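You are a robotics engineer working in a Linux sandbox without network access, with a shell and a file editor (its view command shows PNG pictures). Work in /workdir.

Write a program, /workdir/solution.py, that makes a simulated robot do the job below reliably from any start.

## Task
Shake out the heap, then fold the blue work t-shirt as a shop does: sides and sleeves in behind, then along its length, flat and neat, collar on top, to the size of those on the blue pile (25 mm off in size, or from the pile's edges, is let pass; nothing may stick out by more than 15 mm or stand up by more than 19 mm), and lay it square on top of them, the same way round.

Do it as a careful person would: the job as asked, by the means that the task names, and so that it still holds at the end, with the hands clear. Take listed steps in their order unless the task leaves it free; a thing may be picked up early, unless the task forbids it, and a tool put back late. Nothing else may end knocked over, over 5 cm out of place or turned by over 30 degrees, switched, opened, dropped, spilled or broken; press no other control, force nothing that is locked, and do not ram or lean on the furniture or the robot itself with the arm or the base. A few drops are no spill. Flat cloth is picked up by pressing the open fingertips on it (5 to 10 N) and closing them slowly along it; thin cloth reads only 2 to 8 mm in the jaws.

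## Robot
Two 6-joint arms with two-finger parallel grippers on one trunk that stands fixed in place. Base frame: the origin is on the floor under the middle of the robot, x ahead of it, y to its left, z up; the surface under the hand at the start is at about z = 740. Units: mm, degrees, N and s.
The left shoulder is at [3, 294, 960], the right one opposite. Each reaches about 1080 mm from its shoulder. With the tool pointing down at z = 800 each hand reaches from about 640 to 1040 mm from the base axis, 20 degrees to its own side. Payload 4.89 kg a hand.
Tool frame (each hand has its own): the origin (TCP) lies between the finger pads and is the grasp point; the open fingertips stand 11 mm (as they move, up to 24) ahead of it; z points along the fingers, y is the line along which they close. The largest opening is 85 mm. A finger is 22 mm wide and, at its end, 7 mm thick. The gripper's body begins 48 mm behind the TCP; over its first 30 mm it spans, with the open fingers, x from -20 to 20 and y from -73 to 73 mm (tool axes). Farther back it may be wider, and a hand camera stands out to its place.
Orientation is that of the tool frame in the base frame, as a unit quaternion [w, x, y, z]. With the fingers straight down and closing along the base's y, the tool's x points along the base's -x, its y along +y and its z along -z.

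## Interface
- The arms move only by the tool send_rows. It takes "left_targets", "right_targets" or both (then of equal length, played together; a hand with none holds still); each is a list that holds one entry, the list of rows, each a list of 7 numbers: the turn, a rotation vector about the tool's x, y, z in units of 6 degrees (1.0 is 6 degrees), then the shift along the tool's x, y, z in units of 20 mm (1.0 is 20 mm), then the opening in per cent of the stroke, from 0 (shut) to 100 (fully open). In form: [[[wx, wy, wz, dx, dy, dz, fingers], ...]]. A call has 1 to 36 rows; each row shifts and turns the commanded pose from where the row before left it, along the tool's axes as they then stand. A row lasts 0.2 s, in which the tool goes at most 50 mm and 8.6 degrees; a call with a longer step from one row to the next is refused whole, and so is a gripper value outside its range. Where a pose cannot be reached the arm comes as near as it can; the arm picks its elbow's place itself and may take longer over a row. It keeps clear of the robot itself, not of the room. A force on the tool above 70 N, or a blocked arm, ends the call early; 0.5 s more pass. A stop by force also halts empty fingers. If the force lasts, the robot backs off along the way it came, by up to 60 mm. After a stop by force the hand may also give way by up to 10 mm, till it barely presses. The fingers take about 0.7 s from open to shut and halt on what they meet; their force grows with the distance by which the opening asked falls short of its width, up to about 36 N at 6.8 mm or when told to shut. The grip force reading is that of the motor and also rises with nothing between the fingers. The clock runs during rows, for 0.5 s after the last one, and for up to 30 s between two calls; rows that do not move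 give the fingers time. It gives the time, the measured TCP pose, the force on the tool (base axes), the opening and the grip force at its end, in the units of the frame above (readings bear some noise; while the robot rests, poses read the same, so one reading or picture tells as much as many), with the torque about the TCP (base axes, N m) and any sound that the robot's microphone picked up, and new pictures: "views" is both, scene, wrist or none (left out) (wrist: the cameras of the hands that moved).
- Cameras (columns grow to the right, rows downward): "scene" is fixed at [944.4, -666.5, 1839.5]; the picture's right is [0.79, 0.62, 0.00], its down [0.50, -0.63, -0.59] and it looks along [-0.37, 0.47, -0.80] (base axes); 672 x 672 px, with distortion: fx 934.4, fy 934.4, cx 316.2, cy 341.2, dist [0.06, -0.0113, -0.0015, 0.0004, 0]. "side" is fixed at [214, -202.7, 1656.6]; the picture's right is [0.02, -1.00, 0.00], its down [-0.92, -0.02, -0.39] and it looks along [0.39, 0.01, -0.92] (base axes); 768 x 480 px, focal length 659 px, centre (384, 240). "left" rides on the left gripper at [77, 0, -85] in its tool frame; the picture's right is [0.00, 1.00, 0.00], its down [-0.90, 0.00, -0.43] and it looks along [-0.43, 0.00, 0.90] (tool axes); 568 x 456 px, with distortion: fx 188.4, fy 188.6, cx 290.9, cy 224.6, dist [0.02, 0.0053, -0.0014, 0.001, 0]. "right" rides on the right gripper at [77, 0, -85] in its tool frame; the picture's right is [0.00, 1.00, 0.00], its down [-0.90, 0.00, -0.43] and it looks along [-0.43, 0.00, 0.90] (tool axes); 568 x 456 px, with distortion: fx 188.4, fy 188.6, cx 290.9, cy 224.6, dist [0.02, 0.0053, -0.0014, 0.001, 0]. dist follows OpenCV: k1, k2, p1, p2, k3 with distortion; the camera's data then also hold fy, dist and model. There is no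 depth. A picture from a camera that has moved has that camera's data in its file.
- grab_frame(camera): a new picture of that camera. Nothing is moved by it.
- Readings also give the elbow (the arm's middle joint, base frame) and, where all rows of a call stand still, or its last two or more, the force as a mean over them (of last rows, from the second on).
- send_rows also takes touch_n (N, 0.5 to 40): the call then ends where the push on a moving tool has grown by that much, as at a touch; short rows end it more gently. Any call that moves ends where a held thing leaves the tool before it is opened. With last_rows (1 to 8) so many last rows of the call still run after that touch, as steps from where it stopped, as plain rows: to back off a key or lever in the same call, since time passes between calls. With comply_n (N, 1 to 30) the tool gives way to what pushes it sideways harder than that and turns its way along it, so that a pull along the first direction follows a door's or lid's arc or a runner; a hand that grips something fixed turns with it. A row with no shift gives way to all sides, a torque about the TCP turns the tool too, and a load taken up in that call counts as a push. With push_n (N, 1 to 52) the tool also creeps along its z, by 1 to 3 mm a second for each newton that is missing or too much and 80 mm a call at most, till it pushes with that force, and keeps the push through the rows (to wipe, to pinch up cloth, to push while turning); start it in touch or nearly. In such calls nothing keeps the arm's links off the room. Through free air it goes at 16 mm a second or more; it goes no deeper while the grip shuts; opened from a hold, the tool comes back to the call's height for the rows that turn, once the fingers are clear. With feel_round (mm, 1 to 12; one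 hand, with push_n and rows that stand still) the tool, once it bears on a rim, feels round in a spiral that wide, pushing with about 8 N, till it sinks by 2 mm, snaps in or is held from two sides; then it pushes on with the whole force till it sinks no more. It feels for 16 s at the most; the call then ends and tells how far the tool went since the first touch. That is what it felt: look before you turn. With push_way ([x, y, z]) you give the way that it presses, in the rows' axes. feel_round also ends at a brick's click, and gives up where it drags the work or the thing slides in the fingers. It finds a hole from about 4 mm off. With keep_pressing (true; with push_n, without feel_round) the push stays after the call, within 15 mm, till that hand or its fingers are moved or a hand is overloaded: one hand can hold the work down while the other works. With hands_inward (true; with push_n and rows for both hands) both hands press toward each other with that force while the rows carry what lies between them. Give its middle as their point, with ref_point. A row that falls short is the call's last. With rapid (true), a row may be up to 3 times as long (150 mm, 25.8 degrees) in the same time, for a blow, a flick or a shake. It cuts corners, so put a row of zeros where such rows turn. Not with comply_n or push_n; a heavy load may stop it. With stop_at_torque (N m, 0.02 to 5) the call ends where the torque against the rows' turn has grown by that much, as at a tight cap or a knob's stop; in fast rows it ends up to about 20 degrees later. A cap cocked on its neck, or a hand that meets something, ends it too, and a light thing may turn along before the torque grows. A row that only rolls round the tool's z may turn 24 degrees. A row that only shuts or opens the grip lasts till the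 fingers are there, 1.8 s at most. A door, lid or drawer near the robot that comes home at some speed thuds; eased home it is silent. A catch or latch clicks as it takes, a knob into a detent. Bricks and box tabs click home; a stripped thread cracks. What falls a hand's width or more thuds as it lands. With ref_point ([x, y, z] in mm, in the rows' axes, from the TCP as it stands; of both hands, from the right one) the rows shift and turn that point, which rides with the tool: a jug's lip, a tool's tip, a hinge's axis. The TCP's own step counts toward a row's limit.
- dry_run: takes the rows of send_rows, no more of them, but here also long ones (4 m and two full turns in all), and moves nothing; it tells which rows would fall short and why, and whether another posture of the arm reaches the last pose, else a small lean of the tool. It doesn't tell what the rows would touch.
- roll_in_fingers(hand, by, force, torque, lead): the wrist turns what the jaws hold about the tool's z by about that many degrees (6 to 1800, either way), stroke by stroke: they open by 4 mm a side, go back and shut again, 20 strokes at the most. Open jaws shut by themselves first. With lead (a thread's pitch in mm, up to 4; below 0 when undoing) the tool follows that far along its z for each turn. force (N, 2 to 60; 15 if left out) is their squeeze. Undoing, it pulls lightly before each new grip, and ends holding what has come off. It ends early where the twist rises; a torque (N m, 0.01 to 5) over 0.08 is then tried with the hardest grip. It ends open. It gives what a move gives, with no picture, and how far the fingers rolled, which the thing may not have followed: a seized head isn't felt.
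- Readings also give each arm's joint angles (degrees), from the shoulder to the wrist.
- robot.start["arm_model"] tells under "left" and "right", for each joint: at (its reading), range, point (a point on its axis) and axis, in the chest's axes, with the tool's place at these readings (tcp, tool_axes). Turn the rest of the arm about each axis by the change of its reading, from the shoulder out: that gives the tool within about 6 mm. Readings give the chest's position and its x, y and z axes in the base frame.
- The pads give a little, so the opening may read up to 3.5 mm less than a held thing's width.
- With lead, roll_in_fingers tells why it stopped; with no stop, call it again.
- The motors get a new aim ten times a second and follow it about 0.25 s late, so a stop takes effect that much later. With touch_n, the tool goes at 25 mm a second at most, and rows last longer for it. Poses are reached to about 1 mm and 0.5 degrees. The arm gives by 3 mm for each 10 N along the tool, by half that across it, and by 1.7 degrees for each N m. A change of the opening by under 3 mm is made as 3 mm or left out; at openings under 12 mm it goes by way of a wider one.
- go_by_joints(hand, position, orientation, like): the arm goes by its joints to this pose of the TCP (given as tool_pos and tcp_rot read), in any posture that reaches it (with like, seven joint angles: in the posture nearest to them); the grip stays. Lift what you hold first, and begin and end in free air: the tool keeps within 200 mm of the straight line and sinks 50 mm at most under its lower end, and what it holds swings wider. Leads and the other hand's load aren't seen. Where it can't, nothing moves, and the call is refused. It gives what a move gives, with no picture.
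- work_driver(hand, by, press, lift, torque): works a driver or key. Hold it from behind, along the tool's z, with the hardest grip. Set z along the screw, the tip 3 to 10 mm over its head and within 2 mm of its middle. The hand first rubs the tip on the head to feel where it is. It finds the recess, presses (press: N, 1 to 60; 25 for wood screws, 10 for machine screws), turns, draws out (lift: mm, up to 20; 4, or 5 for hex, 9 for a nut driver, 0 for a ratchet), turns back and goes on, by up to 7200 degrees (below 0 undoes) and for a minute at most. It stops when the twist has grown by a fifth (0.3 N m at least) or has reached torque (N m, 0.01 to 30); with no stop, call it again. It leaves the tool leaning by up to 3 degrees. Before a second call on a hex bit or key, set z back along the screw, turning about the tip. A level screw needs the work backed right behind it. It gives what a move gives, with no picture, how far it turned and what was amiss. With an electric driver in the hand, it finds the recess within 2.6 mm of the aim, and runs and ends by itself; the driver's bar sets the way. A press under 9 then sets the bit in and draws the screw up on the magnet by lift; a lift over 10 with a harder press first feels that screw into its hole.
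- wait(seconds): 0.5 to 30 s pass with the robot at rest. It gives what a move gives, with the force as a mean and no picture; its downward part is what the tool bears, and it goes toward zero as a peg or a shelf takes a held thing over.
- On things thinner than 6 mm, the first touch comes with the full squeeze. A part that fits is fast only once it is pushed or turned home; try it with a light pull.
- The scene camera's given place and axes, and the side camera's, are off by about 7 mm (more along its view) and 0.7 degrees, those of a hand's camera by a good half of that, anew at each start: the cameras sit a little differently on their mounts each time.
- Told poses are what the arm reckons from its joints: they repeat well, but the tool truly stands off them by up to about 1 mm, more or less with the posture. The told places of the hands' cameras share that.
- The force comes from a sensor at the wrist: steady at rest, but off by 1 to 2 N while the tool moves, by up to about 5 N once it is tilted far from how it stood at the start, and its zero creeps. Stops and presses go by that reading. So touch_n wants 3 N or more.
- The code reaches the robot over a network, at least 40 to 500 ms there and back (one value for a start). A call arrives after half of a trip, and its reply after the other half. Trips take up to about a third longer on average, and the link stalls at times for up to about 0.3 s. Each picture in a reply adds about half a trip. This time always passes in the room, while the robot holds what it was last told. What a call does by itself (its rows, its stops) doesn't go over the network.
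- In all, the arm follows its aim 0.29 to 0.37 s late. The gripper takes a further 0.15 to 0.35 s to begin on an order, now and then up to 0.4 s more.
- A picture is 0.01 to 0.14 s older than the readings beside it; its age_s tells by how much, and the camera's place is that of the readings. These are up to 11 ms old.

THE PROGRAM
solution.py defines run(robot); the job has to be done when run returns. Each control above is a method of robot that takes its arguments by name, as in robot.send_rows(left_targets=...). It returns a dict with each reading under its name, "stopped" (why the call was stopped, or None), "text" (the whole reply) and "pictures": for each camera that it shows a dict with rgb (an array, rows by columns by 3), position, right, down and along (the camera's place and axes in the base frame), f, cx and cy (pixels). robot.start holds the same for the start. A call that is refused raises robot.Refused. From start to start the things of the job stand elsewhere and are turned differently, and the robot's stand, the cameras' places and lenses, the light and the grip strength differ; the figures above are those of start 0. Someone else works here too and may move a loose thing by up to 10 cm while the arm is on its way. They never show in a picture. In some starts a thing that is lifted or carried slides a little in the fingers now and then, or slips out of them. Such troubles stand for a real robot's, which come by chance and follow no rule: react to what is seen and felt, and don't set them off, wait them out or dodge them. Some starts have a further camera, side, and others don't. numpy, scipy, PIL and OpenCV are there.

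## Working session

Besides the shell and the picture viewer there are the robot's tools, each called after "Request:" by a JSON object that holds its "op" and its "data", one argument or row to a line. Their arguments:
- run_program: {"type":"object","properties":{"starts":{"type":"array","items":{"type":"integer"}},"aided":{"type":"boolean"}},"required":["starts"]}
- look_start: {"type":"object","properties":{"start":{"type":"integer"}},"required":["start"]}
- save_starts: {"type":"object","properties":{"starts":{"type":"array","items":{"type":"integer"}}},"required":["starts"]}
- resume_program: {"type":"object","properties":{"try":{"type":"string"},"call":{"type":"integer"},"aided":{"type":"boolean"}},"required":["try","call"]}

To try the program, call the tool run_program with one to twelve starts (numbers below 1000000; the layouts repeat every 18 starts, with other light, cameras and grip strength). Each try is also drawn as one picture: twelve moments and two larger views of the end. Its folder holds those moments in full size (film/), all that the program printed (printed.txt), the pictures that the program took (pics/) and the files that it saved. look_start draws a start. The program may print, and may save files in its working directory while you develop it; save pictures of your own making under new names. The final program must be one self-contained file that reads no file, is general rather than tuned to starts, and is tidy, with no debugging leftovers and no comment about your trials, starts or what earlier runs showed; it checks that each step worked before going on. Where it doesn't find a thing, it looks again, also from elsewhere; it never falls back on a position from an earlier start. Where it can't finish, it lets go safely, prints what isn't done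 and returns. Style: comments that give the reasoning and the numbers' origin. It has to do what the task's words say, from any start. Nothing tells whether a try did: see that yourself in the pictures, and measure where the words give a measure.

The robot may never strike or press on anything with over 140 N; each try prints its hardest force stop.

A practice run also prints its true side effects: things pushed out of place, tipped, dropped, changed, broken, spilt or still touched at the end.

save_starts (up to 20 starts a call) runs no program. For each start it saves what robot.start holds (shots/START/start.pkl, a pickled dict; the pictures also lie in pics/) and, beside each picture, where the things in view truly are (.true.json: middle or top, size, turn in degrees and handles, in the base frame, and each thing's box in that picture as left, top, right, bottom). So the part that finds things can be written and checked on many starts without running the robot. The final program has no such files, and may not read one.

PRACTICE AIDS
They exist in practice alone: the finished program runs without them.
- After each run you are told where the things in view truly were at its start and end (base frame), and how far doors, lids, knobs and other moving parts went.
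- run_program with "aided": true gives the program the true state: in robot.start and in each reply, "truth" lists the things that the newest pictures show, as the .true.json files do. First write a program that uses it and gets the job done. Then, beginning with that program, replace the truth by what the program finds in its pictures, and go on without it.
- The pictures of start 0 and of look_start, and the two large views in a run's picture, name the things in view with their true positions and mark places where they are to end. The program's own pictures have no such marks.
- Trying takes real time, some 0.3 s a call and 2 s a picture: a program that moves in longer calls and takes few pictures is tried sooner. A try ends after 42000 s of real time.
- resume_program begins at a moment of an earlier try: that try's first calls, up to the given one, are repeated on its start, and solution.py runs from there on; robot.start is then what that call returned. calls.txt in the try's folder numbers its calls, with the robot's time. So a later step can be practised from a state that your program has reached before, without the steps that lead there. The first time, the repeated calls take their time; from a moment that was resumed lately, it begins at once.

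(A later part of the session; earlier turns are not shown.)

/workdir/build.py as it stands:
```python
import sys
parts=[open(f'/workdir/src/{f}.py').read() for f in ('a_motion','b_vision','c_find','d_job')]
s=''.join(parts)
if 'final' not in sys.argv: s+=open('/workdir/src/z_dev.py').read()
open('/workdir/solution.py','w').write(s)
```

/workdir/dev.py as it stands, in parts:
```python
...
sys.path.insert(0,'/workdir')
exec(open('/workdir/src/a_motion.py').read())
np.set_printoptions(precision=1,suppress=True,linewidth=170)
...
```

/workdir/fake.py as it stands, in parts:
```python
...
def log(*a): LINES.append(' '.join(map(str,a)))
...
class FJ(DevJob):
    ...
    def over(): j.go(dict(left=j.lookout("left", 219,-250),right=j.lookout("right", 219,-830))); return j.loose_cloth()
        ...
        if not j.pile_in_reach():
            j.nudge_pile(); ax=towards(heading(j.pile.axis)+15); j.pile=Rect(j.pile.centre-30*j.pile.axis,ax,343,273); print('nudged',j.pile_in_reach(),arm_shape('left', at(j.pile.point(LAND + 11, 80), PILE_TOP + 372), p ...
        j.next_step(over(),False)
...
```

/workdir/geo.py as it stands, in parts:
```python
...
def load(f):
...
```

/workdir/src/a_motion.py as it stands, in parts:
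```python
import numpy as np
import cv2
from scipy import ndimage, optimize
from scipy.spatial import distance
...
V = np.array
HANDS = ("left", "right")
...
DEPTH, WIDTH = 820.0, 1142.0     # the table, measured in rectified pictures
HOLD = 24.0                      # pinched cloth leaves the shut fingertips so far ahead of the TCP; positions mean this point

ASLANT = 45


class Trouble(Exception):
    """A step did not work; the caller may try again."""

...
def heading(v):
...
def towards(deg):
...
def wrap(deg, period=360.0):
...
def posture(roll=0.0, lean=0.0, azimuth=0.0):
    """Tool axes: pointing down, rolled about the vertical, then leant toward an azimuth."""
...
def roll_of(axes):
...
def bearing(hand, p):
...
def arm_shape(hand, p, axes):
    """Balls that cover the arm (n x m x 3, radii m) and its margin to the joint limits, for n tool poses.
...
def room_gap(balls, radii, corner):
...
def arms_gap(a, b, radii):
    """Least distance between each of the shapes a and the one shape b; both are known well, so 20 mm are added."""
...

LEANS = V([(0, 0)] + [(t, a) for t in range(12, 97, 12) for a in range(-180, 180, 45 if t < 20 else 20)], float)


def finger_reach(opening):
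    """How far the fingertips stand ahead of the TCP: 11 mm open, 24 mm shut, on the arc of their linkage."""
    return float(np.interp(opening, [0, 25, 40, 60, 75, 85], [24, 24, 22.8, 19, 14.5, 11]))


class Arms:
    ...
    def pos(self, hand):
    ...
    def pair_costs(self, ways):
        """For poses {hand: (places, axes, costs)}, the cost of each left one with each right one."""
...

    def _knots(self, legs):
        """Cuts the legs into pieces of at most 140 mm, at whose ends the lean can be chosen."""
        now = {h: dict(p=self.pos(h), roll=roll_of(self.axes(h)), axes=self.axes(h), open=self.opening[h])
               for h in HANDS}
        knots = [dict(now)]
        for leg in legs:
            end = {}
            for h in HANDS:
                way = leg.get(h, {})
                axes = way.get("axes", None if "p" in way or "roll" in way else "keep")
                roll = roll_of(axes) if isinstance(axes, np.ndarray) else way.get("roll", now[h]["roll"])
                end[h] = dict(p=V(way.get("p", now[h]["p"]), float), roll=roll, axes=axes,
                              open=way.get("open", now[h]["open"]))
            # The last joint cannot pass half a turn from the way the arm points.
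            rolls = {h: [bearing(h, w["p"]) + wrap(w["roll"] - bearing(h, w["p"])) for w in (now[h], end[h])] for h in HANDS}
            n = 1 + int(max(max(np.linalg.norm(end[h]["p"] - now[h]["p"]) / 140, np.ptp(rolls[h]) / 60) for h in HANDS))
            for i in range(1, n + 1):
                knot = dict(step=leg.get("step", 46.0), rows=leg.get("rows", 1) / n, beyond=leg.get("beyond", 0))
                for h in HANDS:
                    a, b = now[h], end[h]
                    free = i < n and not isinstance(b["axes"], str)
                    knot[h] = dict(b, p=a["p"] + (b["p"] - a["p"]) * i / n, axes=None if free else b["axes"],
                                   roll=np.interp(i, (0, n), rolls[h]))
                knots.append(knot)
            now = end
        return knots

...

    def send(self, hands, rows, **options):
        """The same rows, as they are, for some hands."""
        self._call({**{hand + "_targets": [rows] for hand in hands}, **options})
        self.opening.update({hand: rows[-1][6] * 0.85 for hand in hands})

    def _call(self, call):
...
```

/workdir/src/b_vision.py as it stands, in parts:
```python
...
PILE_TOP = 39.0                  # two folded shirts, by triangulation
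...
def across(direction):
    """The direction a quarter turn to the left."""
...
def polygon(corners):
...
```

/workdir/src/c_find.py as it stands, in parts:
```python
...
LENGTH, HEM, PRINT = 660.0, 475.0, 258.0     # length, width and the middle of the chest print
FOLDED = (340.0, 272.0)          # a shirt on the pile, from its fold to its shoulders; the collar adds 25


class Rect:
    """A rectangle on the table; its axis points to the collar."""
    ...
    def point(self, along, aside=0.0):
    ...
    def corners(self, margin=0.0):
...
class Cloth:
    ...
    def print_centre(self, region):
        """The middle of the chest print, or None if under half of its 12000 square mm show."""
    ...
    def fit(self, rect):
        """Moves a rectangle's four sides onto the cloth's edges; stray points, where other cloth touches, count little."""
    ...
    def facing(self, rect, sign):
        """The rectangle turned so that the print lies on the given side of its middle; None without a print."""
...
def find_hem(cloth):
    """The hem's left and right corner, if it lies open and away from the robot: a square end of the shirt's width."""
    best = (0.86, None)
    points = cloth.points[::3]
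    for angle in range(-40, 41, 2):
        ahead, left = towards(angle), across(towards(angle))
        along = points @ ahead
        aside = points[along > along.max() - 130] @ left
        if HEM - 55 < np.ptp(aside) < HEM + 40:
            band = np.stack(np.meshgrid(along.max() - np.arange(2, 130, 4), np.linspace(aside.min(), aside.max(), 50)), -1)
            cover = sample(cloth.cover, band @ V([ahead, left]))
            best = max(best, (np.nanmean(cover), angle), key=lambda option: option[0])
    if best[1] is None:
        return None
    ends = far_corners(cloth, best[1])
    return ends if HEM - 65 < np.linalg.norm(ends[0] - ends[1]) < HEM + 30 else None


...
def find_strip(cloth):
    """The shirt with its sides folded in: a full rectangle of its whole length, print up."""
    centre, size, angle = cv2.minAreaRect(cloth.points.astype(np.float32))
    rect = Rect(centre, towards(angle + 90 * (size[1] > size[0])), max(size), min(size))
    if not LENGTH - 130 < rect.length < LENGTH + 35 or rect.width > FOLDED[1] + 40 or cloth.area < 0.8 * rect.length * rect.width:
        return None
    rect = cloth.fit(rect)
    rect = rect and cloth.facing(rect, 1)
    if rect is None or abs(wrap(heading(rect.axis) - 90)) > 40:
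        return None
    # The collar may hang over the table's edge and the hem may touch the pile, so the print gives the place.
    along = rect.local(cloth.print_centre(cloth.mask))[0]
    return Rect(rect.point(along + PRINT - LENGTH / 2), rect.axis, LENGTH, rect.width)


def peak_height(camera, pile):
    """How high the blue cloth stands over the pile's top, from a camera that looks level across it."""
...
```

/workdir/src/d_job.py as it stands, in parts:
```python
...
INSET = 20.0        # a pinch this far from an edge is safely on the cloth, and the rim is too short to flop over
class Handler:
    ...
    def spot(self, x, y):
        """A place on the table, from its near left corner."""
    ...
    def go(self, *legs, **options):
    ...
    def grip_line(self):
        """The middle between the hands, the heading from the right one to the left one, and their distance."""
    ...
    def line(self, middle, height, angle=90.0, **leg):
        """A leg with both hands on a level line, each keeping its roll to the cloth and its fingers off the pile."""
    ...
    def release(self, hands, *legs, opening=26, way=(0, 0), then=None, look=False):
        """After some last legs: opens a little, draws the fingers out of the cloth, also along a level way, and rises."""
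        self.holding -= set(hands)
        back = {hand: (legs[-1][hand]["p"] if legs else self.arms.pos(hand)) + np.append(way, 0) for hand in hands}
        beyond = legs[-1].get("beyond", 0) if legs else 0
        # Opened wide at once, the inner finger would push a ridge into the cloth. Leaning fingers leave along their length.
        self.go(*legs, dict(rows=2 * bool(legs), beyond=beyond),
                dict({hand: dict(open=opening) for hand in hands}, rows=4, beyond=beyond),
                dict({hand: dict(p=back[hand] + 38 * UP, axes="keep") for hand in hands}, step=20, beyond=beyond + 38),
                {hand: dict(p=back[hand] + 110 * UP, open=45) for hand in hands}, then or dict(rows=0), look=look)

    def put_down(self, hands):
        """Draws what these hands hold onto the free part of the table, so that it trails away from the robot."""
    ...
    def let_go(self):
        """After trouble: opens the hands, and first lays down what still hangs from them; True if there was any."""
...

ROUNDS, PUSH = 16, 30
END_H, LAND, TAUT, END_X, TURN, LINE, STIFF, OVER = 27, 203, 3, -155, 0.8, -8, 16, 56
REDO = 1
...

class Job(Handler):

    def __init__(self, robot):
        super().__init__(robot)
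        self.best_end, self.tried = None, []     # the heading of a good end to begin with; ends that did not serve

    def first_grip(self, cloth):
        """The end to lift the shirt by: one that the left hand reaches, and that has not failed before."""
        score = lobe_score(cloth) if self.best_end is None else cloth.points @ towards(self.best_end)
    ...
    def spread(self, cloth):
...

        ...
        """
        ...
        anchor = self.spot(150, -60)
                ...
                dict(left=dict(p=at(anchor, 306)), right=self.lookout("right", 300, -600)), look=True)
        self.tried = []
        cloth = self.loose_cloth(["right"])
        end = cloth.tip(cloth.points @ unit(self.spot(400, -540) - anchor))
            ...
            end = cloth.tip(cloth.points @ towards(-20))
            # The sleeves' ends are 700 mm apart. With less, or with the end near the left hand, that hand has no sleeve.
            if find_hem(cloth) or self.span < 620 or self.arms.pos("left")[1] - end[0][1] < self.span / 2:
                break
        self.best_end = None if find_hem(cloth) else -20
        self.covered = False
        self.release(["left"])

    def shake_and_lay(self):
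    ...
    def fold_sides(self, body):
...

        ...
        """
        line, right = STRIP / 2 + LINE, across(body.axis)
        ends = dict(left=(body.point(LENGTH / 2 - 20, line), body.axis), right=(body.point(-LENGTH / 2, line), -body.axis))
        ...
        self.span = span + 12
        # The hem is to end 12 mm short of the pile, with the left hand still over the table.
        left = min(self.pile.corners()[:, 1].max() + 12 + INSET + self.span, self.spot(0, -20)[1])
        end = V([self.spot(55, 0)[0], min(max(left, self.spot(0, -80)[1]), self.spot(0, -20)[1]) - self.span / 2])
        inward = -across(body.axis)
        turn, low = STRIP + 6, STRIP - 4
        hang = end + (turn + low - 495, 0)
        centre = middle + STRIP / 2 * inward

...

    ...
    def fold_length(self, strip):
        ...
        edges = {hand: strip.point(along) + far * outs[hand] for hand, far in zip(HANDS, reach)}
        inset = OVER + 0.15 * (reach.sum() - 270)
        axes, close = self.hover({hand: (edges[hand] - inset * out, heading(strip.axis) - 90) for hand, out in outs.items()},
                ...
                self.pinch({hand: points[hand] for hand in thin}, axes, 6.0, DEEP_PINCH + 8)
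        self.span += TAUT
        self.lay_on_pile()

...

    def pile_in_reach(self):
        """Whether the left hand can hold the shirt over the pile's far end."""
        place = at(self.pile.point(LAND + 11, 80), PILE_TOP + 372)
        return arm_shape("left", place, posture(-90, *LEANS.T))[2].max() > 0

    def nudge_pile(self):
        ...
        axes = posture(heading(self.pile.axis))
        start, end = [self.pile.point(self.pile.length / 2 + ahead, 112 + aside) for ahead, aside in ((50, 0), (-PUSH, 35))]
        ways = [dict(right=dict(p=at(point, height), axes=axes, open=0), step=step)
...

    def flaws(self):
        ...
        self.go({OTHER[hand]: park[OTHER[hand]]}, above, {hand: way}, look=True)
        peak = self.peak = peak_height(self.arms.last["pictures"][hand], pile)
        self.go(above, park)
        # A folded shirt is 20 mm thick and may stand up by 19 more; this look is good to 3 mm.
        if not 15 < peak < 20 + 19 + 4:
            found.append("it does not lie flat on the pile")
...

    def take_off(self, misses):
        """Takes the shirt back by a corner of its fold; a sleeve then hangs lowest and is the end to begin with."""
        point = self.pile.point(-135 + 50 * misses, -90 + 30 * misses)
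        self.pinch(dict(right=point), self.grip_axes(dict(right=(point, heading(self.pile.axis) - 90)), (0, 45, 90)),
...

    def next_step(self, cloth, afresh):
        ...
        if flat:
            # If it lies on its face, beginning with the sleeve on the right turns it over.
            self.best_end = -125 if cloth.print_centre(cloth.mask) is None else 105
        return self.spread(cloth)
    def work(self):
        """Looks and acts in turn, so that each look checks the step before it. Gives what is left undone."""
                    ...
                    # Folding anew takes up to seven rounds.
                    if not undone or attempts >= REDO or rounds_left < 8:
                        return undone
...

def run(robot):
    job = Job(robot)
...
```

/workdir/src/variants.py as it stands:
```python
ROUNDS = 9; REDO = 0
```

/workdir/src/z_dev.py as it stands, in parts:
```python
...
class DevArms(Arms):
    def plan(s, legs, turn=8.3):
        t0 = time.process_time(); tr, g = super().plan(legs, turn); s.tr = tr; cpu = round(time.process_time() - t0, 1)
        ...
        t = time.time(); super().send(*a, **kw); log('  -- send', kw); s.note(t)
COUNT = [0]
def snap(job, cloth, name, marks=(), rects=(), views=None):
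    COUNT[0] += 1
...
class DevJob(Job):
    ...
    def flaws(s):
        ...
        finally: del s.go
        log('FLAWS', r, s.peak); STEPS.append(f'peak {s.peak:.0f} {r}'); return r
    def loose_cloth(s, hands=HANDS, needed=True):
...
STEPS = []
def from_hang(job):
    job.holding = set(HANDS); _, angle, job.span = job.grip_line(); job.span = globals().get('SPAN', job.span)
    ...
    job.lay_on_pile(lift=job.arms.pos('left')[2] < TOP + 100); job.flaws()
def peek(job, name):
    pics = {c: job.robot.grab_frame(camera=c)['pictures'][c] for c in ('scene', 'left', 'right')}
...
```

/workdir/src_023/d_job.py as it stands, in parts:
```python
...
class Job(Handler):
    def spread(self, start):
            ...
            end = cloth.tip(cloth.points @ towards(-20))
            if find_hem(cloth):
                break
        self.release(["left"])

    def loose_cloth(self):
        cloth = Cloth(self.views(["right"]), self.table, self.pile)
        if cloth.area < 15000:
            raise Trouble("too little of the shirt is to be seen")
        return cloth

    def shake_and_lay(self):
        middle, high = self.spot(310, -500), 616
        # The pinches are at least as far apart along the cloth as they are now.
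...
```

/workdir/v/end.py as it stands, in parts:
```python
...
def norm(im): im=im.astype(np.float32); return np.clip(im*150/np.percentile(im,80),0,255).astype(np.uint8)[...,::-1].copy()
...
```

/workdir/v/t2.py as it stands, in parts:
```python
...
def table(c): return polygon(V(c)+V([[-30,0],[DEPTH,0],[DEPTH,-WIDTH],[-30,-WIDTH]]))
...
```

```bash
cd /workdir && cp -r src src_038 && python - <<'E'
import re
def sub(f,a,b,n=1):
    s=open(f).read(); assert s.count(a)>=1,(f,a); assert n==0 or s.count(a)==n,(f,a,s.count(a)); open(f,'w').write(s.replace(a,b))
A='src/a_motion.py'; C='src/c_find.py'; D='src/d_job.py'; Z='src/z_dev.py'
# ---- motion
sub(A,'''

ASLANT = 45

''','''
''')
s=open(A).read()
i=s.index('    def _knots(self, legs):'); j=s.index('    def send(self, hands')
new='''    def _knots(self, legs, piece):
        """Cuts the legs into pieces, at whose ends the lean can be chosen."""
        now = {h: dict(p=self.pos(h), roll=roll_of(self.axes(h)), axes=self.axes(h), open=self.opening[h])
               for h in HANDS}
        knots = [dict(now)]
        for number, leg in enumerate(legs):
            end = {}
            for h in HANDS:
                way = leg.get(h, {})
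                axes = way.get("axes", None if "p" in way or "roll" in way else "keep")
                roll = roll_of(axes) if isinstance(axes, np.ndarray) else way.get("roll", now[h]["roll"])
                end[h] = dict(p=V(way.get("p", now[h]["p"]), float), roll=roll, axes=axes,
                              open=way.get("open", now[h]["open"]))
            # The last joint cannot pass half a turn from the way the arm points.
            rolls = {h: [bearing(h, w["p"]) + wrap(w["roll"] - bearing(h, w["p"])) for w in (now[h], end[h])]
                     for h in HANDS}
            n = 1 + int(max(max(np.linalg.norm(end[h]["p"] - now[h]["p"]) / piece, np.ptp(rolls[h]) / 60) for h in HANDS))
            for i in range(1, n + 1):
                # A row may be 50 mm long.
                knot = dict(leg=number, step=leg.get("step", 46.0), rows=leg.get("rows", 1) / n, stiff=leg.get("stiff", 0))
                for h in HANDS:
                    a, b = now[h], end[h]
                    free = i < n and not isinstance(b["axes"], str)
                    knot[h] = dict(b, p=a["p"] + (b["p"] - a["p"]) * i / n, axes=None if free else b["axes"],
                                   roll=np.interp(i, (0, n), rolls[h]))
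                knots.append(knot)
            now = end
        return knots

    @staticmethod
    def _choices(before, way, last, stiff):
        """The tool axes that a hand may have at a knot, and the cost of turning from each of the last ones to each."""
        if isinstance(way["axes"], str):
            return last, np.where(np.eye(len(last)), 0, np.inf)
        axes = posture(way["roll"], *LEANS.T) if way["axes"] is None else way["axes"][None]
        trace = last.reshape(-1, 9) @ axes.reshape(-1, 9).T
        turn = np.degrees(np.arccos(np.clip((trace - 1) / 2, -1, 1)))
        easy = 14 + np.linalg.norm(way["p"] - before["p"]) / 8
        # Stiff cloth bends over a fingertip, but it buckles if the pads turn in its plane.
        aslant = axes[:, :2, 2] @ towards(way["roll"]) if stiff else 0
        return axes, (turn / easy) ** 2 + 3.5 * (1 + axes[:, 2, 2]) + 45 * aslant ** 2

    def _lean(self, knots):
        """The cheapest chain of tool axes for both hands over the knots: clear, upright and without quick turns."""
        options, total, back = [[knots[0][h]["axes"][None] for h in HANDS]], np.zeros((1, 1)), []
        for before, knot in zip(knots, knots[1:]):
            axes, turns = zip(*[self._choices(before[h], knot[h], last, knot["stiff"])
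                                for h, last in zip(HANDS, options[-1])])
            by_right = total[:, :, None] + turns[1]
            by_left = by_right.min(1)[:, None] + turns[0][:, :, None]
            total = by_left.min(0) + self.pair_costs({h: (knot[h]["p"], a, 0) for h, a in zip(HANDS, axes)})
            options.append(axes)
            back.append((by_left.argmin(0), by_right.argmin(1)))
        picks = [np.unravel_index(total.argmin(), total.shape)]
        for from_left, from_right in back[::-1]:
            left = from_left[picks[0]]
            picks.insert(0, (left, from_right[left, picks[0][1]]))
        return {h: [axes[i][pick[i]] for axes, pick in zip(options, picks)] for i, h in enumerate(HANDS)}

    def _track(self, legs, turn, piece):
        """The pose of each row for the hands that move, and the least clearance to the room, the limits and each other."""
        knots = self._knots(legs, piece)
        moving = [h for h in HANDS if any(h in leg for leg in legs)]
        chain = self._lean(knots)
        track = {h: [] for h in HANDS}
        for i, (a, b) in enumerate(zip(knots, knots[1:])):
            for h in HANDS:
                # A lean toward the cloth's faces must not shift the place where stiff cloth bends down.
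                face = np.append(towards(b[h]["roll"] + 90), 0)
                b[h]["p"] = b[h]["p"] - b["stiff"] * (chain[h][i + 1][:, 2] @ face) * face
            spin = {h: Rotation.from_matrix(chain[h][i].T @ chain[h][i + 1]).as_rotvec() for h in HANDS}
            n = int(np.ceil(max([b["rows"]] + [np.linalg.norm(b[h]["p"] - a[h]["p"]) / b["step"] for h in HANDS]
                                + [np.degrees(np.linalg.norm(spin[h])) / turn for h in HANDS])))
            for h in HANDS:
                track[h] += [Pose(a[h]["p"] + (b[h]["p"] - a[h]["p"]) * k / n,
                                  chain[h][i] @ Rotation.from_rotvec(spin[h] * k / n).as_matrix(), b[h]["open"], b["leg"])
                             for k in range(1, n + 1)]
        shapes = {h: arm_shape(h, V([pose.p for pose in track[h]]), V([pose.axes for pose in track[h]])) for h in HANDS}
        radii = shapes["left"][1]
        gaps = dict(room=min(room_gap(shapes[h][0], radii, self.corner).min() for h in moving),
                    limits=min(shapes[h][2].min() for h in moving),
                    arms=min(arms_gap(a[None], b, radii)[0] for a, b in zip(shapes["left"][0], shapes["right"][0])))
        return {h: track[h] for h in moving}, gaps

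    def plan(self, legs, turn):
        """Where the way is tight, shorter pieces keep the arms from cutting corners."""
        plans = []
        for piece in (140, 70, 40):
            plans.append(self._track(legs, turn, piece))
            if min(plans[-1][1].values()) > 22:
                break
        return max(plans, key=lambda plan: min(plan[1].values()))

    def move(self, *legs, look=False, retries=2, **options):
        """Plans some legs and goes along them; with look, the last call brings the hands' pictures.

        For each hand a leg may give p, roll or axes, and open (mm). It may also give step (mm a row), rows (at
        least so many) and stiff (how many mm the held cloth stands out straight before it bends).
        """
        # A row may turn 8.6 degrees, a rapid one three times as much.
        track, gaps = self.plan(legs, 16.0 if options.get("rapid") else 8.3)
        now = [arm_shape(h, self.pos(h), self.axes(h)[None]) for h in track]
        # An arm that already stands too near may still move away.
        if gaps["room"] < min([3] + [room_gap(balls, radii, self.corner)[0] - 1 for balls, radii, _ in now]):
            raise Trouble("no way that is clear of the furniture")
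        if min(gaps["limits"], gaps["arms"]) < -40:
            raise Trouble("no way that the arms can go")
        steps = next(iter(track.values()))
        for first in range(0, len(steps), 36):
            call = {h + "_targets": [self._rows(h, poses, first)] for h, poses in track.items()}
            if look and first + 36 >= len(steps):
                call["views"] = "wrist"
            self._call({**call, **options})
            if self.last["stopped"]:
                break
            # A row that falls short ends its call; what is left is then planned anew.
            off = np.max([[np.linalg.norm(self.pos(h) - pose.p) for pose in poses[first:first + 36]]
                          for h, poses in track.items()], 0)
            if off[-1] > 25:
                if not retries:
                    raise Trouble("an arm falls short of its aim")
                return self.move(*legs[steps[first + off.argmin()].leg:], look=look, retries=retries - 1, **options)
        return self.last

    def _rows(self, hand, poses, first):
        """One call's rows, each a step in the tool's axes, in units of 6 degrees, 20 mm and per cent of 85 mm."""
        p, axes = poses[first - 1][:2] if first else (self.pos(hand), self.axes(hand))
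        rows = []
        for pose in poses[first:first + 36]:
            spin = Rotation.from_matrix(axes.T @ pose.axes).as_rotvec(degrees=True)
            shift = axes.T @ (pose.p - p - HOLD * (pose.axes - axes)[:, 2])
            rows.append([float(v) for v in (*spin / 6, *shift / 20, pose.opening / 0.85)])
            p, axes, self.opening[hand] = pose[:3]
        return rows

'''
open(A,'w').write(s[:i]+new+s[j:])
sub(A,'import numpy as np\nimport cv2\n','from collections import namedtuple\n\nimport cv2\nimport numpy as np\n')
sub(A,'def finger_reach(opening):','Pose = namedtuple("Pose", "p axes opening leg")\n\n\ndef finger_reach(opening):')
sub(A,'range(-180, 180, 45 if t < 20 else 20)], float)\n\n\nPose','range(-180, 180, 45 if t < 20 else 20)], float)\nPose')
# ---- find
sub(C,'''    best = (0.86, None)
    points = cloth.points[::3]
    for angle in range(-40, 41, 2):''','''    best = (0.89, None)
    points = cloth.points[::3]
    for angle in range(-24, 17, 2):''')
sub(C,'''    if best[1] is None:
        return None
    ends''','''    # With only the shoulders folded over, more than half of the body shows.
    if best[1] is None or cloth.area < 0.5 * LENGTH * HEM:
        return None
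    ends''')
sub(C,'''    if not LENGTH - 130 < rect.length < LENGTH + 35 or rect.width > FOLDED[1] + 40 or cloth.area < 0.8 * rect.length * rect.width:
        return None
    rect = cloth.fit(rect)
    rect = rect and cloth.facing(rect, 1)
    if rect is None or abs(wrap(heading(rect.axis) - 90)) > 40:
        return None
''','''    # This first outline takes in the collar's points and every bulge, so it is the fitted one that has to be right.
    if not -130 < rect.length - LENGTH < 80 or rect.width > FOLDED[1] + 55 or cloth.area < 0.77 * rect.length * rect.width:
        return None
    rect = cloth.fit(rect)
    rect = rect and cloth.facing(rect, 1)
    if rect is None or abs(rect.width - STRIP) > 28 or abs(wrap(heading(rect.axis) - 90)) > 40:
        return None
''')
sub(C,'''the collar adds 25
''','''the collar adds 25
STRIP = 258.0                    # width after the side folds; hanging for the last fold widens the chest by 30
''')
# ---- job
sub(D,'beyond = legs[-1].get("beyond", 0) if legs else 0','stiff = legs[-1].get("stiff", 0) if legs else 0')
sub(D,'beyond=beyond','stiff=stiff',0)
s=open(D).read()
i=s.index('ROUNDS, PUSH = 16, 30'); j=s.index('class Job(Handler)')
s=s[:i]+'''ROUNDS = 18         # the job takes five looks; the others are for steps that have to be repeated
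FOLD_AT = 120.0     # the last fold runs this far beyond the print's middle, which gives the pile's length
STIFF = 16.0        # the strip's eight plies stand this far out of the jaws before they bend


'''+s[j:]
open(D,'w').write(s)
sub(D,'''            # The sleeves' ends are 700 mm apart. With less, or with the end near the left hand, that hand has no sleeve.
            if find_hem(cloth) or self.span < 620 or self.arms.pos("left")[1] - end[0][1] < self.span / 2:
                break
        self.best_end = None if find_hem(cloth) else -20
        self.covered = False
        self.release(["left"])
''','''            if find_hem(cloth):
                return self.release(["left"])
            # The sleeves' ends are 700 mm apart. With less, or with the end near the left hand, that hand has no sleeve.
            sleeve = self.span > 600 and self.arms.pos("left")[1] - end[0][1] > self.span / 2
            # If the print shows now, the shirt would come to lie on its face.
            printed = cloth.print_centre(cloth.mask) is not None
            if printed or not sleeve:
                break
        # The sleeve to begin with anew is the end that lies ahead, or else the one that hangs lowest from this grip.
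        self.best_end = -20
        return self.put_down(["left"]) if printed and not sleeve else self.release(["left"])
''')
sub(D,'''        self.tried = []
        cloth = self.loose''','''        self.tried, self.covered = [], False
        cloth = self.loose''')
sub(D,'line, right = STRIP / 2 + LINE, across(body.axis)','# The fold rolls outward of the pinches.\n        line, right = STRIP / 2 - 6, across(body.axis)')
sub(D,'''        # The hem is to end 12 mm short of the pile, with the left hand still over the table.
        left = min(self.pile.corners()[:, 1].max() + 12 + INSET + self.span, self.spot(0, -20)[1])
        end = V([self.spot(55, 0)[0], min(max(left, self.spot(0, -80)[1]), self.spot(0, -20)[1]) - self.span / 2])
        inward = -across(body.axis)
        turn, low = STRIP + 6, STRIP - 4
''','''        # The hem is to end 12 mm short of the pile, with the left hand still over the table.
        left = self.pile.corners()[:, 1].max() + 12 + INSET + self.span - self.arms.corner[1]
        end = self.spot(55, np.clip(left, -80, -20) - self.span / 2)
        inward = -across(body.axis)
        # At the turn the chest hangs straight over the left fold; 495 mm of cloth hang from the hands in all.
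        turn, low = STRIP + 10, STRIP
''')
sub(D,'inset = OVER + 0.15 * (reach.sum() - 270)','# So far in, the jaws also take the folded-in side, and the rim outside them is too short to droop.\n        inset = 56 + 0.15 * (reach.sum() - 270)')
s=open(D).read()
i=s.index('        self.span += TAUT'); j=s.index('    def pile_in_reach')
s=s[:i]+'''        self.span += 3
        self.lay_on_pile()

    def lay_on_pile(self):
        """Lands both ends at the pile's far edge and draws the fold toward the near one, as it comes down."""
        middle, angle, _ = self.grip_line()
        angle %= 360
        # The left hand leans far over, which turns the cloth back by about a degree.
        square = heading(self.pile.axis) + 90.8

        def lifted(point, height, part, **leg):
            return self.line(point, height, angle + part * (square - angle), stiff=STIFF * (height > 100), **leg)

        def laid(along, height, **leg):
            return self.line(self.pile.point(along, 7 + 0.014 * along), PILE_TOP + height, square, stiff=STIFF, **leg)
        hang = self.pile.point(LANDING - 11)
        self.go(lifted(middle, 40, 0, step=20), lifted(middle, 230, 0, step=35),
                lifted(middle + 0.15 * (hang - middle), 420, 0.28, step=35),
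                lifted(middle + 0.78 * (hang - middle), 430, 0.8, step=35),
                laid(LANDING, 372, step=20), dict(rows=3, stiff=STIFF))
        self.covered = True
        # The hands sink as far as they go back, so the cloth is neither dragged nor pushed together.
        self.release(HANDS, laid(LANDING, 338, step=15), laid(LANDING - 35, 305, step=20), laid(21, 173, step=30),
                     laid(-104, 58, step=30), laid(-146, 27, step=15), opening=16, way=-20 * self.pile.axis)

'''+s[j:]
open(D,'w').write(s)
sub(D,'before they bend\n','before they bend\nLANDING = 214.0     # hanging this far beyond the pile\'s middle, the shoulders come to lie on its far edge\n')
sub(D,'self.pile.point(LAND + 11, 80)','self.pile.point(LANDING, 80)')
sub(D,'(-PUSH, 35)','(-30, 35)')
sub(D,'peak = self.peak = peak_height','peak = peak_height')
sub(D,'''this look is good to 3 mm.
        if not 15 < peak < 20 + 19 + 4:''','''this look is good to 7 mm.
        if not 15 < peak < 20 + 19 + 7:''')
sub(D,'-90 + 30 * misses)','90 - 30 * misses)')
sub(D,'''            # If it lies on its face, beginning with the sleeve on the right turns it over.
            self.best_end = -125 if''','''            # On its back, the sleeve to begin with lies on the left; on its face, it hangs from the hem's left corner.
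            self.best_end = 40 if''')
sub(D,'if not undone or attempts >= REDO or rounds_left < 8:','if not undone or attempts or rounds_left < 8:')
# ---- dev
sub(Z,'def plan(s, legs, turn=8.3):','def plan(s, legs, turn):')
sub(Z,"log('FLAWS', r, s.peak); STEPS.append(f'peak {s.peak:.0f} {r}'); return r","log('FLAWS', r, PEAK[0]); STEPS.append(f'peak {PEAK[0]:.0f} {r}'); return r if globals().get('REDO', 1) else []")
sub(Z,"COUNT = [0]\n","COUNT, PEAK, _peak = [0], [0], peak_height\ndef peak_height(*a): PEAK[0] = _peak(*a); return PEAK[0]\n")
s=open(Z).read()
i=s.index('def from_hang'); j=s.index('def peek'); s=s[:i]+s[j:]
i=s.index('def run(robot):')
s=s[:i]+'''_run, _Job = run, Job
def run(robot):
    G = globals(); G['start'] = start = int(re.search(r'start(\\d+)', os.getcwd()).group(1))
    exec(VARIANTS, G)
    job = G.get('JOB', DevJob)(robot)
    try:
        if robot.start['clock'] > 0:
            import glob
            _, job.arms.corner, pile = pickle.load(open(sorted(glob.glob(f"/workdir/runs/{G['SRC']}_start{start}/state*_over.pkl"))[-1], 'rb'))
            job.pile = Rect(**pile); job.table = polygon(job.spot(0, 0) + V([[-30, 0], [DEPTH, 0], [DEPTH, -WIDTH], [-30, -WIDTH]]))
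        if 'experiment' in G: G['experiment'](job)
        else:
            r = job.work(); job.let_go()
            if r: print(r)
    except Exception:
        log(traceback.format_exc()); print(traceback.format_exc()[-300:])
    print(*STEPS)
'''
open(Z,'w').write(s)
sub('build.py',"s+=open('/workdir/src/z_dev.py').read()","s+=open('/workdir/src/z_dev.py').read()+'VARIANTS = '+repr(open('/workdir/src/variants.py').read())+'\\n'")
sub('fake.py','LAND + 11','LANDING')
E
python build.py && time python fake.py 24 2>&1 | tail -70
```

```text
0 clock 211.8 flat [  30. -350.] -10
1 clock 212.2 flat [  15. -350.] -10
    shake_and_lay   -- rows 3 {'room': 19, 'limits': 65, 'arms': 412} lean {'left': 12, 'right': 24} cpu 0.2
    shake_and_lay      NEAR right right row 2 ball 14 19 [   99.3 -1073.   1573.4]
    shake_and_lay   -- rows 2 {'room': 19, 'limits': 68, 'arms': 414} lean {'left': 12, 'right': 24} cpu 0.1
    shake_and_lay      NEAR right right row 1 ball 14 19 [   99.3 -1073.   1573.4]
    shake_and_lay   -- rows 1 {'room': 19, 'limits': 69, 'arms': 418} lean {'left': 12, 'right': 24} cpu 0.0
    shake_and_lay      NEAR right right row 0 ball 14 19 [   99.3 -1073.   1573.4]
    fold_sides   -- rows 5 {'room': 60, 'limits': 22, 'arms': 124} lean {'left': 0, 'right': 30} cpu 0.0
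    flaws   -- rows 29 {'room': 77, 'limits': 19, 'arms': 160} lean {'left': 10, 'right': 78} cpu 0.1
    flaws   -- rows 18 {'room': 63, 'limits': 19, 'arms': 170} lean {'left': 12, 'right': 78} cpu 1.4
2 clock 214.6 flat [  90. -360.] -5
    flaws   -- rows 18 {'room': 41, 'limits': 1, 'arms': 101} lean {'left': 10, 'right': 78} cpu 0.1
    flaws   -- rows 18 {'room': 60, 'limits': 1, 'arms': 101} lean {'left': 12, 'right': 78} cpu 1.4
3 clock 212.6 flat [  15. -350.] -10
    flaws   -- rows 21 {'room': 60, 'limits': 20, 'arms': 349} lean {'left': 78, 'right': 10} cpu 0.1
    flaws   -- rows 24 {'room': 79, 'limits': 20, 'arms': 345} lean {'left': 78, 'right': 12} cpu 1.5
4 clock 212.2 flat [  30. -350.] -10
    flaws   -- rows 21 {'room': 57, 'limits': 23, 'arms': 281} lean {'left': 78, 'right': 10} cpu 0.0
5 clock 213.6 flat [  45. -350.] -10
6 clock 211.0 flat [  15. -350.] -10
    spread   -- rows 5 {'room': 75, 'limits': 7, 'arms': 350} lean {'right': 6} cpu 0.0
    shake_and_lay   -- rows 3 {'room': 20, 'limits': 63, 'arms': 412} lean {'left': 12, 'right': 24} cpu 0.2
    shake_and_lay      NEAR right right row 2 ball 14 20 [   98.6 -1072.3  1573.6]
    shake_and_lay   -- rows 2 {'room': 20, 'limits': 67, 'arms': 414} lean {'left': 12, 'right': 24} cpu 0.1
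    shake_and_lay      NEAR right right row 1 ball 14 20 [   98.6 -1072.3  1573.6]
    shake_and_lay   -- rows 1 {'room': 20, 'limits': 67, 'arms': 418} lean {'left': 12, 'right': 24} cpu 0.0
    shake_and_lay      NEAR right right row 0 ball 14 20 [   98.6 -1072.3  1573.6]
    flaws   -- rows 22 {'room': 77, 'limits': 19, 'arms': 160} lean {'left': 10, 'right': 78} cpu 0.1
    flaws   -- rows 22 {'room': 64, 'limits': 19, 'arms': 150} lean {'left': 12, 'right': 78} cpu 1.4
nudged False -7.36073576151739
7 clock 223.2 flat [  45. -350.] -10
8 clock 210.2 flat [   0. -350.] -10
    flaws   -- rows 18 {'room': 64, 'limits': 20, 'arms': 187} lean {'left': 10, 'right': 78} cpu 0.1
    flaws   -- rows 17 {'room': 65, 'limits': 20, 'arms': 187} lean {'left': 12, 'right': 78} cpu 1.2
9 clock 215.4 flat [  30. -350.] -10
    flaws   -- rows 29 {'room': 60, 'limits': 21, 'arms': 313} lean {'left': 78, 'right': 12} cpu 0.1
    flaws   -- rows 23 {'room': 99, 'limits': 21, 'arms': 313} lean {'left': 78, 'right': 12} cpu 1.2
10 clock 211.2 flat [   0. -350.] -10
    flaws   -- rows 18 {'room': 77, 'limits': 17, 'arms': 149} lean {'left': 10, 'right': 78} cpu 0.1
    flaws   -- rows 18 {'room': 80, 'limits': 17, 'arms': 149} lean {'left': 12, 'right': 78} cpu 1.4
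11 clock 216.0 flat [  60. -350.] -10
12 clock 217.6 flat [  60. -320.] -10
    fold_length   -- rows 57 {'room': 78, 'limits': 21, 'arms': 28} lean {'left': 72, 'right': 12} cpu 3.9
13 clock 215.2 flat [  15. -350.] -10
    flaws   -- rows 29 {'room': 77, 'limits': 17, 'arms': 141} lean {'left': 10, 'right': 78} cpu 0.1
    flaws   -- rows 27 {'room': 78, 'limits': 17, 'arms': 136} lean {'left': 12, 'right': 78} cpu 1.5
14 clock 214.2 flat [  60. -360.] -5
    flaws   -- rows 21 {'room': 64, 'limits': 10, 'arms': 317} lean {'left': 78, 'right': 12} cpu 0.1
    flaws   -- rows 27 {'room': 94, 'limits': 10, 'arms': 310} lean {'left': 78, 'right': 12} cpu 1.3
15 clock 212.8 flat [  30. -350.] -10
16 clock 214.2 flat [  60. -360.] -5
    fold_sides   -- rows 15 {'room': 85, 'limits': 20, 'arms': 56} lean {'left': 7, 'right': 7} cpu 2.0
17 clock 211.8 flat [  15. -350.] -10
    shake_and_lay   -- rows 3 {'room': 18, 'limits': 64, 'arms': 412} lean {'left': 12, 'right': 24} cpu 0.2
    shake_and_lay      NEAR right right row 2 ball 14 18 [   99.8 -1073.5  1573.3]
    shake_and_lay   -- rows 2 {'room': 18, 'limits': 67, 'arms': 414} lean {'left': 12, 'right': 24} cpu 0.1
    shake_and_lay      NEAR right right row 1 ball 14 18 [   99.8 -1073.5  1573.3]
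    shake_and_lay   -- rows 1 {'room': 18, 'limits': 67, 'arms': 418} lean {'left': 12, 'right': 24} cpu 0.0
    shake_and_lay      NEAR right right row 0 ball 14 18 [   99.8 -1073.5  1573.3]
    fold_sides   -- rows 5 {'room': 60, 'limits': 21, 'arms': 127} lean {'left': 0, 'right': 30} cpu 0.1
    flaws   -- rows 22 {'room': 77, 'limits': -3, 'arms': 131} lean {'left': 10, 'right': 78} cpu 0.1
    flaws   -- rows 28 {'room': 63, 'limits': -3, 'arms': 123} lean {'left': 12, 'right': 78} cpu 1.5
real	4m18.759s
user	4m13.816s
sys	0m2.900s
```

```bash
cd /workdir && cat > src/variants.py <<'E'
ROUNDS = 14; REDO = 0
if start in (93, 94, 99):
    class JOB(DevJob):
        forced = False
        def flaws(s):
            r = super().flaws()
            if not s.forced: s.forced = True; return ['forced']
            return r
if start in (96, 100, 105):
    class JOB(DevJob):
        def __init__(s, robot):
            super().__init__(robot); s.best_end = {96: 0, 100: -90, 105: 70}[start]
E
python build.py && python -c "import solution"
```

```text
(no output)
```

Request:
{"op": "run_program", "data": {
  "starts": [84,73,83,97,92,107,93,94,99,96,100,105],
  "aided": true
}}

```text
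start 84: the program ran to its end; ended at 185 s after 49 calls; force stops 0; side effects: none; picture: runs/039_start84/film.png
truly, at the start (base frame, mm): blue work t-shirt middle [471.0, -233.0, 780.0], its own corners (two of the hem, then the upper outer ends) [[359.0, -273.0, 742.0], [474.0, -211.0, 742.0], [420.0, -371.0, 741.0], [376.0, -199.0, 741.0]], the middle of its top edge [603.0, -203.0, 745.0], 13% lying open; folded blue work t-shirt middle [446.0, -572.0, 769.0], turned -87.0 degrees; folded blue work t-shirt middle [451.0, -578.0, 749.0], turned -90.0 degrees
truly, at the end (base frame, mm): blue work t-shirt middle [425.0, -578.0, 792.0], its own corners (two of the hem, then the upper outer ends) [[542.0, -502.0, 792.0], [547.0, -639.0, 786.0], [532.0, -556.0, 785.0], [521.0, -604.0, 791.0]], the middle of its top edge [617.0, -573.0, 781.0], 30% lying open
s sa lf fs fl peak 36 []

start 73: the program ran to its end; ended at 244 s after 57 calls; force stops 0; side effects: none; picture: runs/039_start73/film.png
truly, at the start (base frame, mm): blue work t-shirt middle [704.0, 53.0, 780.0], its own corners (two of the hem, then the upper outer ends) [[587.0, 36.0, 742.0], [711.0, 74.0, 742.0], [628.0, -72.0, 741.0], [617.0, 105.0, 741.0]], the middle of its top edge [840.0, 58.0, 745.0], 13% lying open; folded blue work t-shirt middle [619.0, -309.0, 769.0], turned -92.0 degrees; folded blue work t-shirt middle [625.0, -320.0, 749.0], turned -94.0 degrees
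truly, at the end (base frame, mm): blue work t-shirt middle [599.0, -307.0, 792.0], its own corners (two of the hem, then the upper outer ends) [[722.0, -252.0, 783.0], [702.0, -382.0, 794.0], [678.0, -329.0, 791.0], [691.0, -358.0, 801.0]], the middle of its top edge [793.0, -285.0, 781.0], 30% lying open
s sa sa lf fs fl peak 38 []

start 83: the program ran to its end; ended at 214 s after 57 calls; force stops 0; side effects: none; picture: runs/039_start83/film.png
truly, at the start (base frame, mm): blue work t-shirt middle [454.0, -151.0, 780.0], its own corners (two of the hem, then the upper outer ends) [[335.0, -158.0, 742.0], [463.0, -131.0, 742.0], [366.0, -269.0, 741.0], [372.0, -92.0, 741.0]], the middle of its top edge [589.0, -159.0, 745.0], 13% lying open; folded blue work t-shirt middle [439.0, -493.0, 769.0], turned -89.0 degrees; folded blue work t-shirt middle [445.0, -500.0, 749.0], turned -92.0 degrees
truly, at the end (base frame, mm): blue work t-shirt middle [424.0, -491.0, 792.0], its own corners (two of the hem, then the upper outer ends) [[537.0, -454.0, 790.0], [537.0, -554.0, 788.0], [520.0, -493.0, 792.0], [514.0, -539.0, 795.0]], the middle of its top edge [618.0, -456.0, 781.0], 30% lying open
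s sa sa lf fs fl peak 40 []

start 97: the program ran to its end; ended at 242 s after 64 calls; force stops 0; side effects: none; picture: runs/039_start97/film.png
truly, at the start (base frame, mm): blue work t-shirt middle [612.0, -193.0, 780.0], its own corners (two of the hem, then the upper outer ends) [[494.0, -180.0, 742.0], [624.0, -175.0, 742.0], [506.0, -295.0, 741.0], [541.0, -121.0, 741.0]], the middle of its top edge [745.0, -223.0, 745.0], 13% lying open; folded blue work t-shirt middle [541.0, -549.0, 769.0], turned -102.0 degrees; folded blue work t-shirt middle [542.0, -555.0, 749.0], turned -105.0 degrees
truly, at the end (base frame, mm): blue work t-shirt middle [484.0, -555.0, 794.0], its own corners (two of the hem, then the upper outer ends) [[547.0, -507.0, 794.0], [593.0, -622.0, 788.0], [588.0, -557.0, 782.0], [582.0, -567.0, 803.0]], the middle of its top edge [685.0, -512.0, 776.0], 30% lying open
np np s sa sa lf fs fl peak 48 ['it does not lie flat on the pile']

start 92: the program ran to its end; ended at 195 s after 48 calls; force stops 0; side effects: none; picture: runs/039_start92/film.png
truly, at the start (base frame, mm): blue work t-shirt middle [492.0, 78.0, 780.0], its own corners (two of the hem, then the upper outer ends) [[373.0, 85.0, 742.0], [503.0, 97.0, 742.0], [391.0, -29.0, 741.0], [418.0, 146.0, 741.0]], the middle of its top edge [625.0, 54.0, 745.0], 13% lying open; folded blue work t-shirt middle [409.0, -303.0, 769.0], turned -94.0 degrees; folded blue work t-shirt middle [414.0, -316.0, 749.0], turned -96.0 degrees
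truly, at the end (base frame, mm): blue work t-shirt middle [401.0, -304.0, 791.0], its own corners (two of the hem, then the upper outer ends) [[512.0, -238.0, 785.0], [507.0, -371.0, 786.0], [498.0, -328.0, 785.0], [526.0, -320.0, 788.0]], the middle of its top edge [599.0, -318.0, 778.0], 31% lying open
s sa lf fs fl peak 34 []

start 107: the program ran to its end; ended at 226 s after 57 calls; force stops 0; side effects: none; picture: runs/039_start107/film.png
truly, at the start (base frame, mm): blue work t-shirt middle [664.0, 1.0, 780.0], its own corners (two of the hem, then the upper outer ends) [[557.0, 53.0, 742.0], [681.0, 14.0, 742.0], [529.0, -59.0, 741.0], [621.0, 93.0, 741.0]], the middle of its top edge [778.0, -72.0, 745.0], 13% lying open; folded blue work t-shirt middle [627.0, -258.0, 769.0], turned -99.0 degrees; folded blue work t-shirt middle [630.0, -268.0, 749.0], turned -102.0 degrees
truly, at the end (base frame, mm): blue work t-shirt middle [618.0, -250.0, 791.0], its own corners (two of the hem, then the upper outer ends) [[735.0, -222.0, 785.0], [702.0, -361.0, 785.0], [708.0, -326.0, 792.0], [727.0, -309.0, 791.0]], the middle of its top edge [823.0, -261.0, 771.0], 31% lying open
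s sa sa lf fs fl peak 44 ['it does not lie square on the pile']

start 93: the program ran to its end; ended at 862 s after 236 calls; force stops 0; side effects: none; picture: runs/039_start93/film.png
truly, at the start (base frame, mm): blue work t-shirt middle [557.0, 41.0, 780.0], its own corners (two of the hem, then the upper outer ends) [[440.0, 61.0, 742.0], [570.0, 59.0, 742.0], [445.0, -54.0, 741.0], [490.0, 117.0, 741.0]], the middle of its top edge [687.0, 3.0, 745.0], 13% lying open; folded blue work t-shirt middle [555.0, -354.0, 769.0], turned -89.0 degrees; folded blue work t-shirt middle [561.0, -361.0, 749.0], turned -92.0 degrees
truly, at the end (base frame, mm): blue work t-shirt middle [489.0, 58.0, 750.0], its own corners (two of the hem, then the upper outer ends) [[421.0, 412.0, 750.0], [431.0, -13.0, 762.0], [740.0, -157.0, 745.0], [586.0, 20.0, 761.0]], the middle of its top edge [429.0, -182.0, 745.0], 40% lying open
Folding it anew: forced.
['the shirt is not folded']
s sa lf fs fl peak 41 [] to pd s sa sa s sa sa s sa sa pd s sa lf s sa s sa sa lf s sa sa

start 94: the program ran to its end; ended at 1174 s after 290 calls; force stops 0; side effects: none; picture: runs/039_start94/film.png
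truly, at the start (base frame, mm): blue work t-shirt middle [540.0, -84.0, 780.0], its own corners (two of the hem, then the upper outer ends) [[421.0, -80.0, 742.0], [550.0, -64.0, 741.0], [442.0, -194.0, 741.0], [463.0, -18.0, 741.0]], the middle of its top edge [674.0, -103.0, 745.0], 13% lying open; folded blue work t-shirt middle [496.0, -375.0, 769.0], turned -90.0 degrees; folded blue work t-shirt middle [502.0, -384.0, 749.0], turned -93.0 degrees
truly, at the end (base frame, mm): blue work t-shirt middle [430.0, -44.0, 759.0], its own corners (two of the hem, then the upper outer ends) [[340.0, 342.0, 757.0], [578.0, 65.0, 764.0], [399.0, -308.0, 821.0], [629.0, 68.0, 745.0]], the middle of its top edge [531.0, -251.0, 788.0], 42% lying open
Folding it anew: forced.
['the shirt is not folded']
s sa lf fs fl peak 46 ['it does not lie square on the pile', 'it does not lie flat on the pile'] to pd s sa sa pd s sa sa s sa sa s sa sa sa s sa sa sa s sa sa pd s sa lf s sa sa sa

start 99: the program ran to its end; ended at 862 s after 236 calls; force stops 0; side effects: none; picture: runs/039_start99/film.png
truly, at the start (base frame, mm): blue work t-shirt middle [551.0, -105.0, 780.0], its own corners (two of the hem, then the upper outer ends) [[436.0, -74.0, 742.0], [565.0, -88.0, 741.0], [430.0, -190.0, 741.0], [491.0, -23.0, 741.0]], the middle of its top edge [677.0, -154.0, 745.0], 13% lying open; folded blue work t-shirt middle [523.0, -349.0, 769.0], turned -87.0 degrees; folded blue work t-shirt middle [528.0, -354.0, 749.0], turned -89.0 degrees
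truly, at the end (base frame, mm): blue work t-shirt middle [439.0, 145.0, 747.0], its own corners (two of the hem, then the upper outer ends) [[387.0, -207.0, 750.0], [502.0, -206.0, 742.0], [366.0, 322.0, 741.0], [507.0, 315.0, 745.0]], the middle of its top edge [432.0, 454.0, 742.0], 52% lying open; folded blue work t-shirt middle [523.0, -349.0, 769.0], turned -87.0 degrees; folded blue work t-shirt middle [528.0, -354.0, 749.0], turned -89.0 degrees
Folding it anew: forced.
['the shirt is not folded']
s sa lf fs fl peak 38 [] to pd s sa sa s sa s sa sa sa s sa sa s sa s sa s sa sa lf fs

start 96: the program ran to its end; ended at 207 s after 51 calls; force stops 0; side effects: none; picture: runs/039_start96/film.png
truly, at the start (base frame, mm): blue work t-shirt middle [679.0, 20.0, 780.0], its own corners (two of the hem, then the upper outer ends) [[562.0, 46.0, 742.0], [692.0, 37.0, 741.0], [562.0, -70.0, 741.0], [616.0, 99.0, 741.0]], the middle of its top edge [806.0, -24.0, 745.0], 13% lying open; folded blue work t-shirt middle [629.0, -303.0, 769.0], turned -95.0 degrees; folded blue work t-shirt middle [633.0, -317.0, 749.0], turned -98.0 degrees
truly, at the end (base frame, mm): blue work t-shirt middle [599.0, -308.0, 792.0], its own corners (two of the hem, then the upper outer ends) [[719.0, -246.0, 785.0], [694.0, -395.0, 796.0], [706.0, -307.0, 784.0], [692.0, -348.0, 799.0]], the middle of its top edge [796.0, -320.0, 781.0], 30% lying open
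Trying again: the cloth is no longer where it was seen.
s s sa lf fs fl peak 33 []

start 100: the program ran to its end; ended at 188 s after 48 calls; force stops 0; side effects: none; picture: runs/039_start100/film.png
truly, at the start (base frame, mm): blue work t-shirt middle [624.0, 47.0, 780.0], its own corners (two of the hem, then the upper outer ends) [[508.0, 72.0, 742.0], [638.0, 65.0, 742.0], [508.0, -44.0, 741.0], [561.0, 126.0, 741.0]], the middle of its top edge [753.0, 4.0, 745.0], 13% lying open; folded blue work t-shirt middle [578.0, -330.0, 769.0], turned -80.0 degrees; folded blue work t-shirt middle [583.0, -329.0, 749.0], turned -82.0 degrees
truly, at the end (base frame, mm): blue work t-shirt middle [562.0, -335.0, 792.0], its own corners (two of the hem, then the upper outer ends) [[670.0, -253.0, 784.0], [682.0, -390.0, 791.0], [674.0, -371.0, 791.0], [675.0, -357.0, 798.0]], the middle of its top edge [753.0, -279.0, 781.0], 31% lying open
s sa lf fs fl peak 37 []

start 105: the program ran to its end; ended at 267 s after 65 calls; force stops 0; side effects: none; picture: runs/039_start105/film.png
truly, at the start (base frame, mm): blue work t-shirt middle [564.0, -80.0, 780.0], its own corners (two of the hem, then the upper outer ends) [[453.0, -38.0, 742.0], [580.0, -65.0, 742.0], [435.0, -152.0, 741.0], [513.0, 7.0, 741.0]], the middle of its top edge [684.0, -143.0, 745.0], 13% lying open; folded blue work t-shirt middle [516.0, -371.0, 769.0], turned -98.0 degrees; folded blue work t-shirt middle [519.0, -383.0, 749.0], turned -100.0 degrees
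truly, at the end (base frame, mm): blue work t-shirt middle [502.0, -376.0, 791.0], its own corners (two of the hem, then the upper outer ends) [[625.0, -312.0, 786.0], [596.0, -480.0, 787.0], [622.0, -410.0, 781.0], [614.0, -395.0, 795.0]], the middle of its top edge [702.0, -375.0, 781.0], 32% lying open
s sa s sa lf fs fl peak 34 []
```

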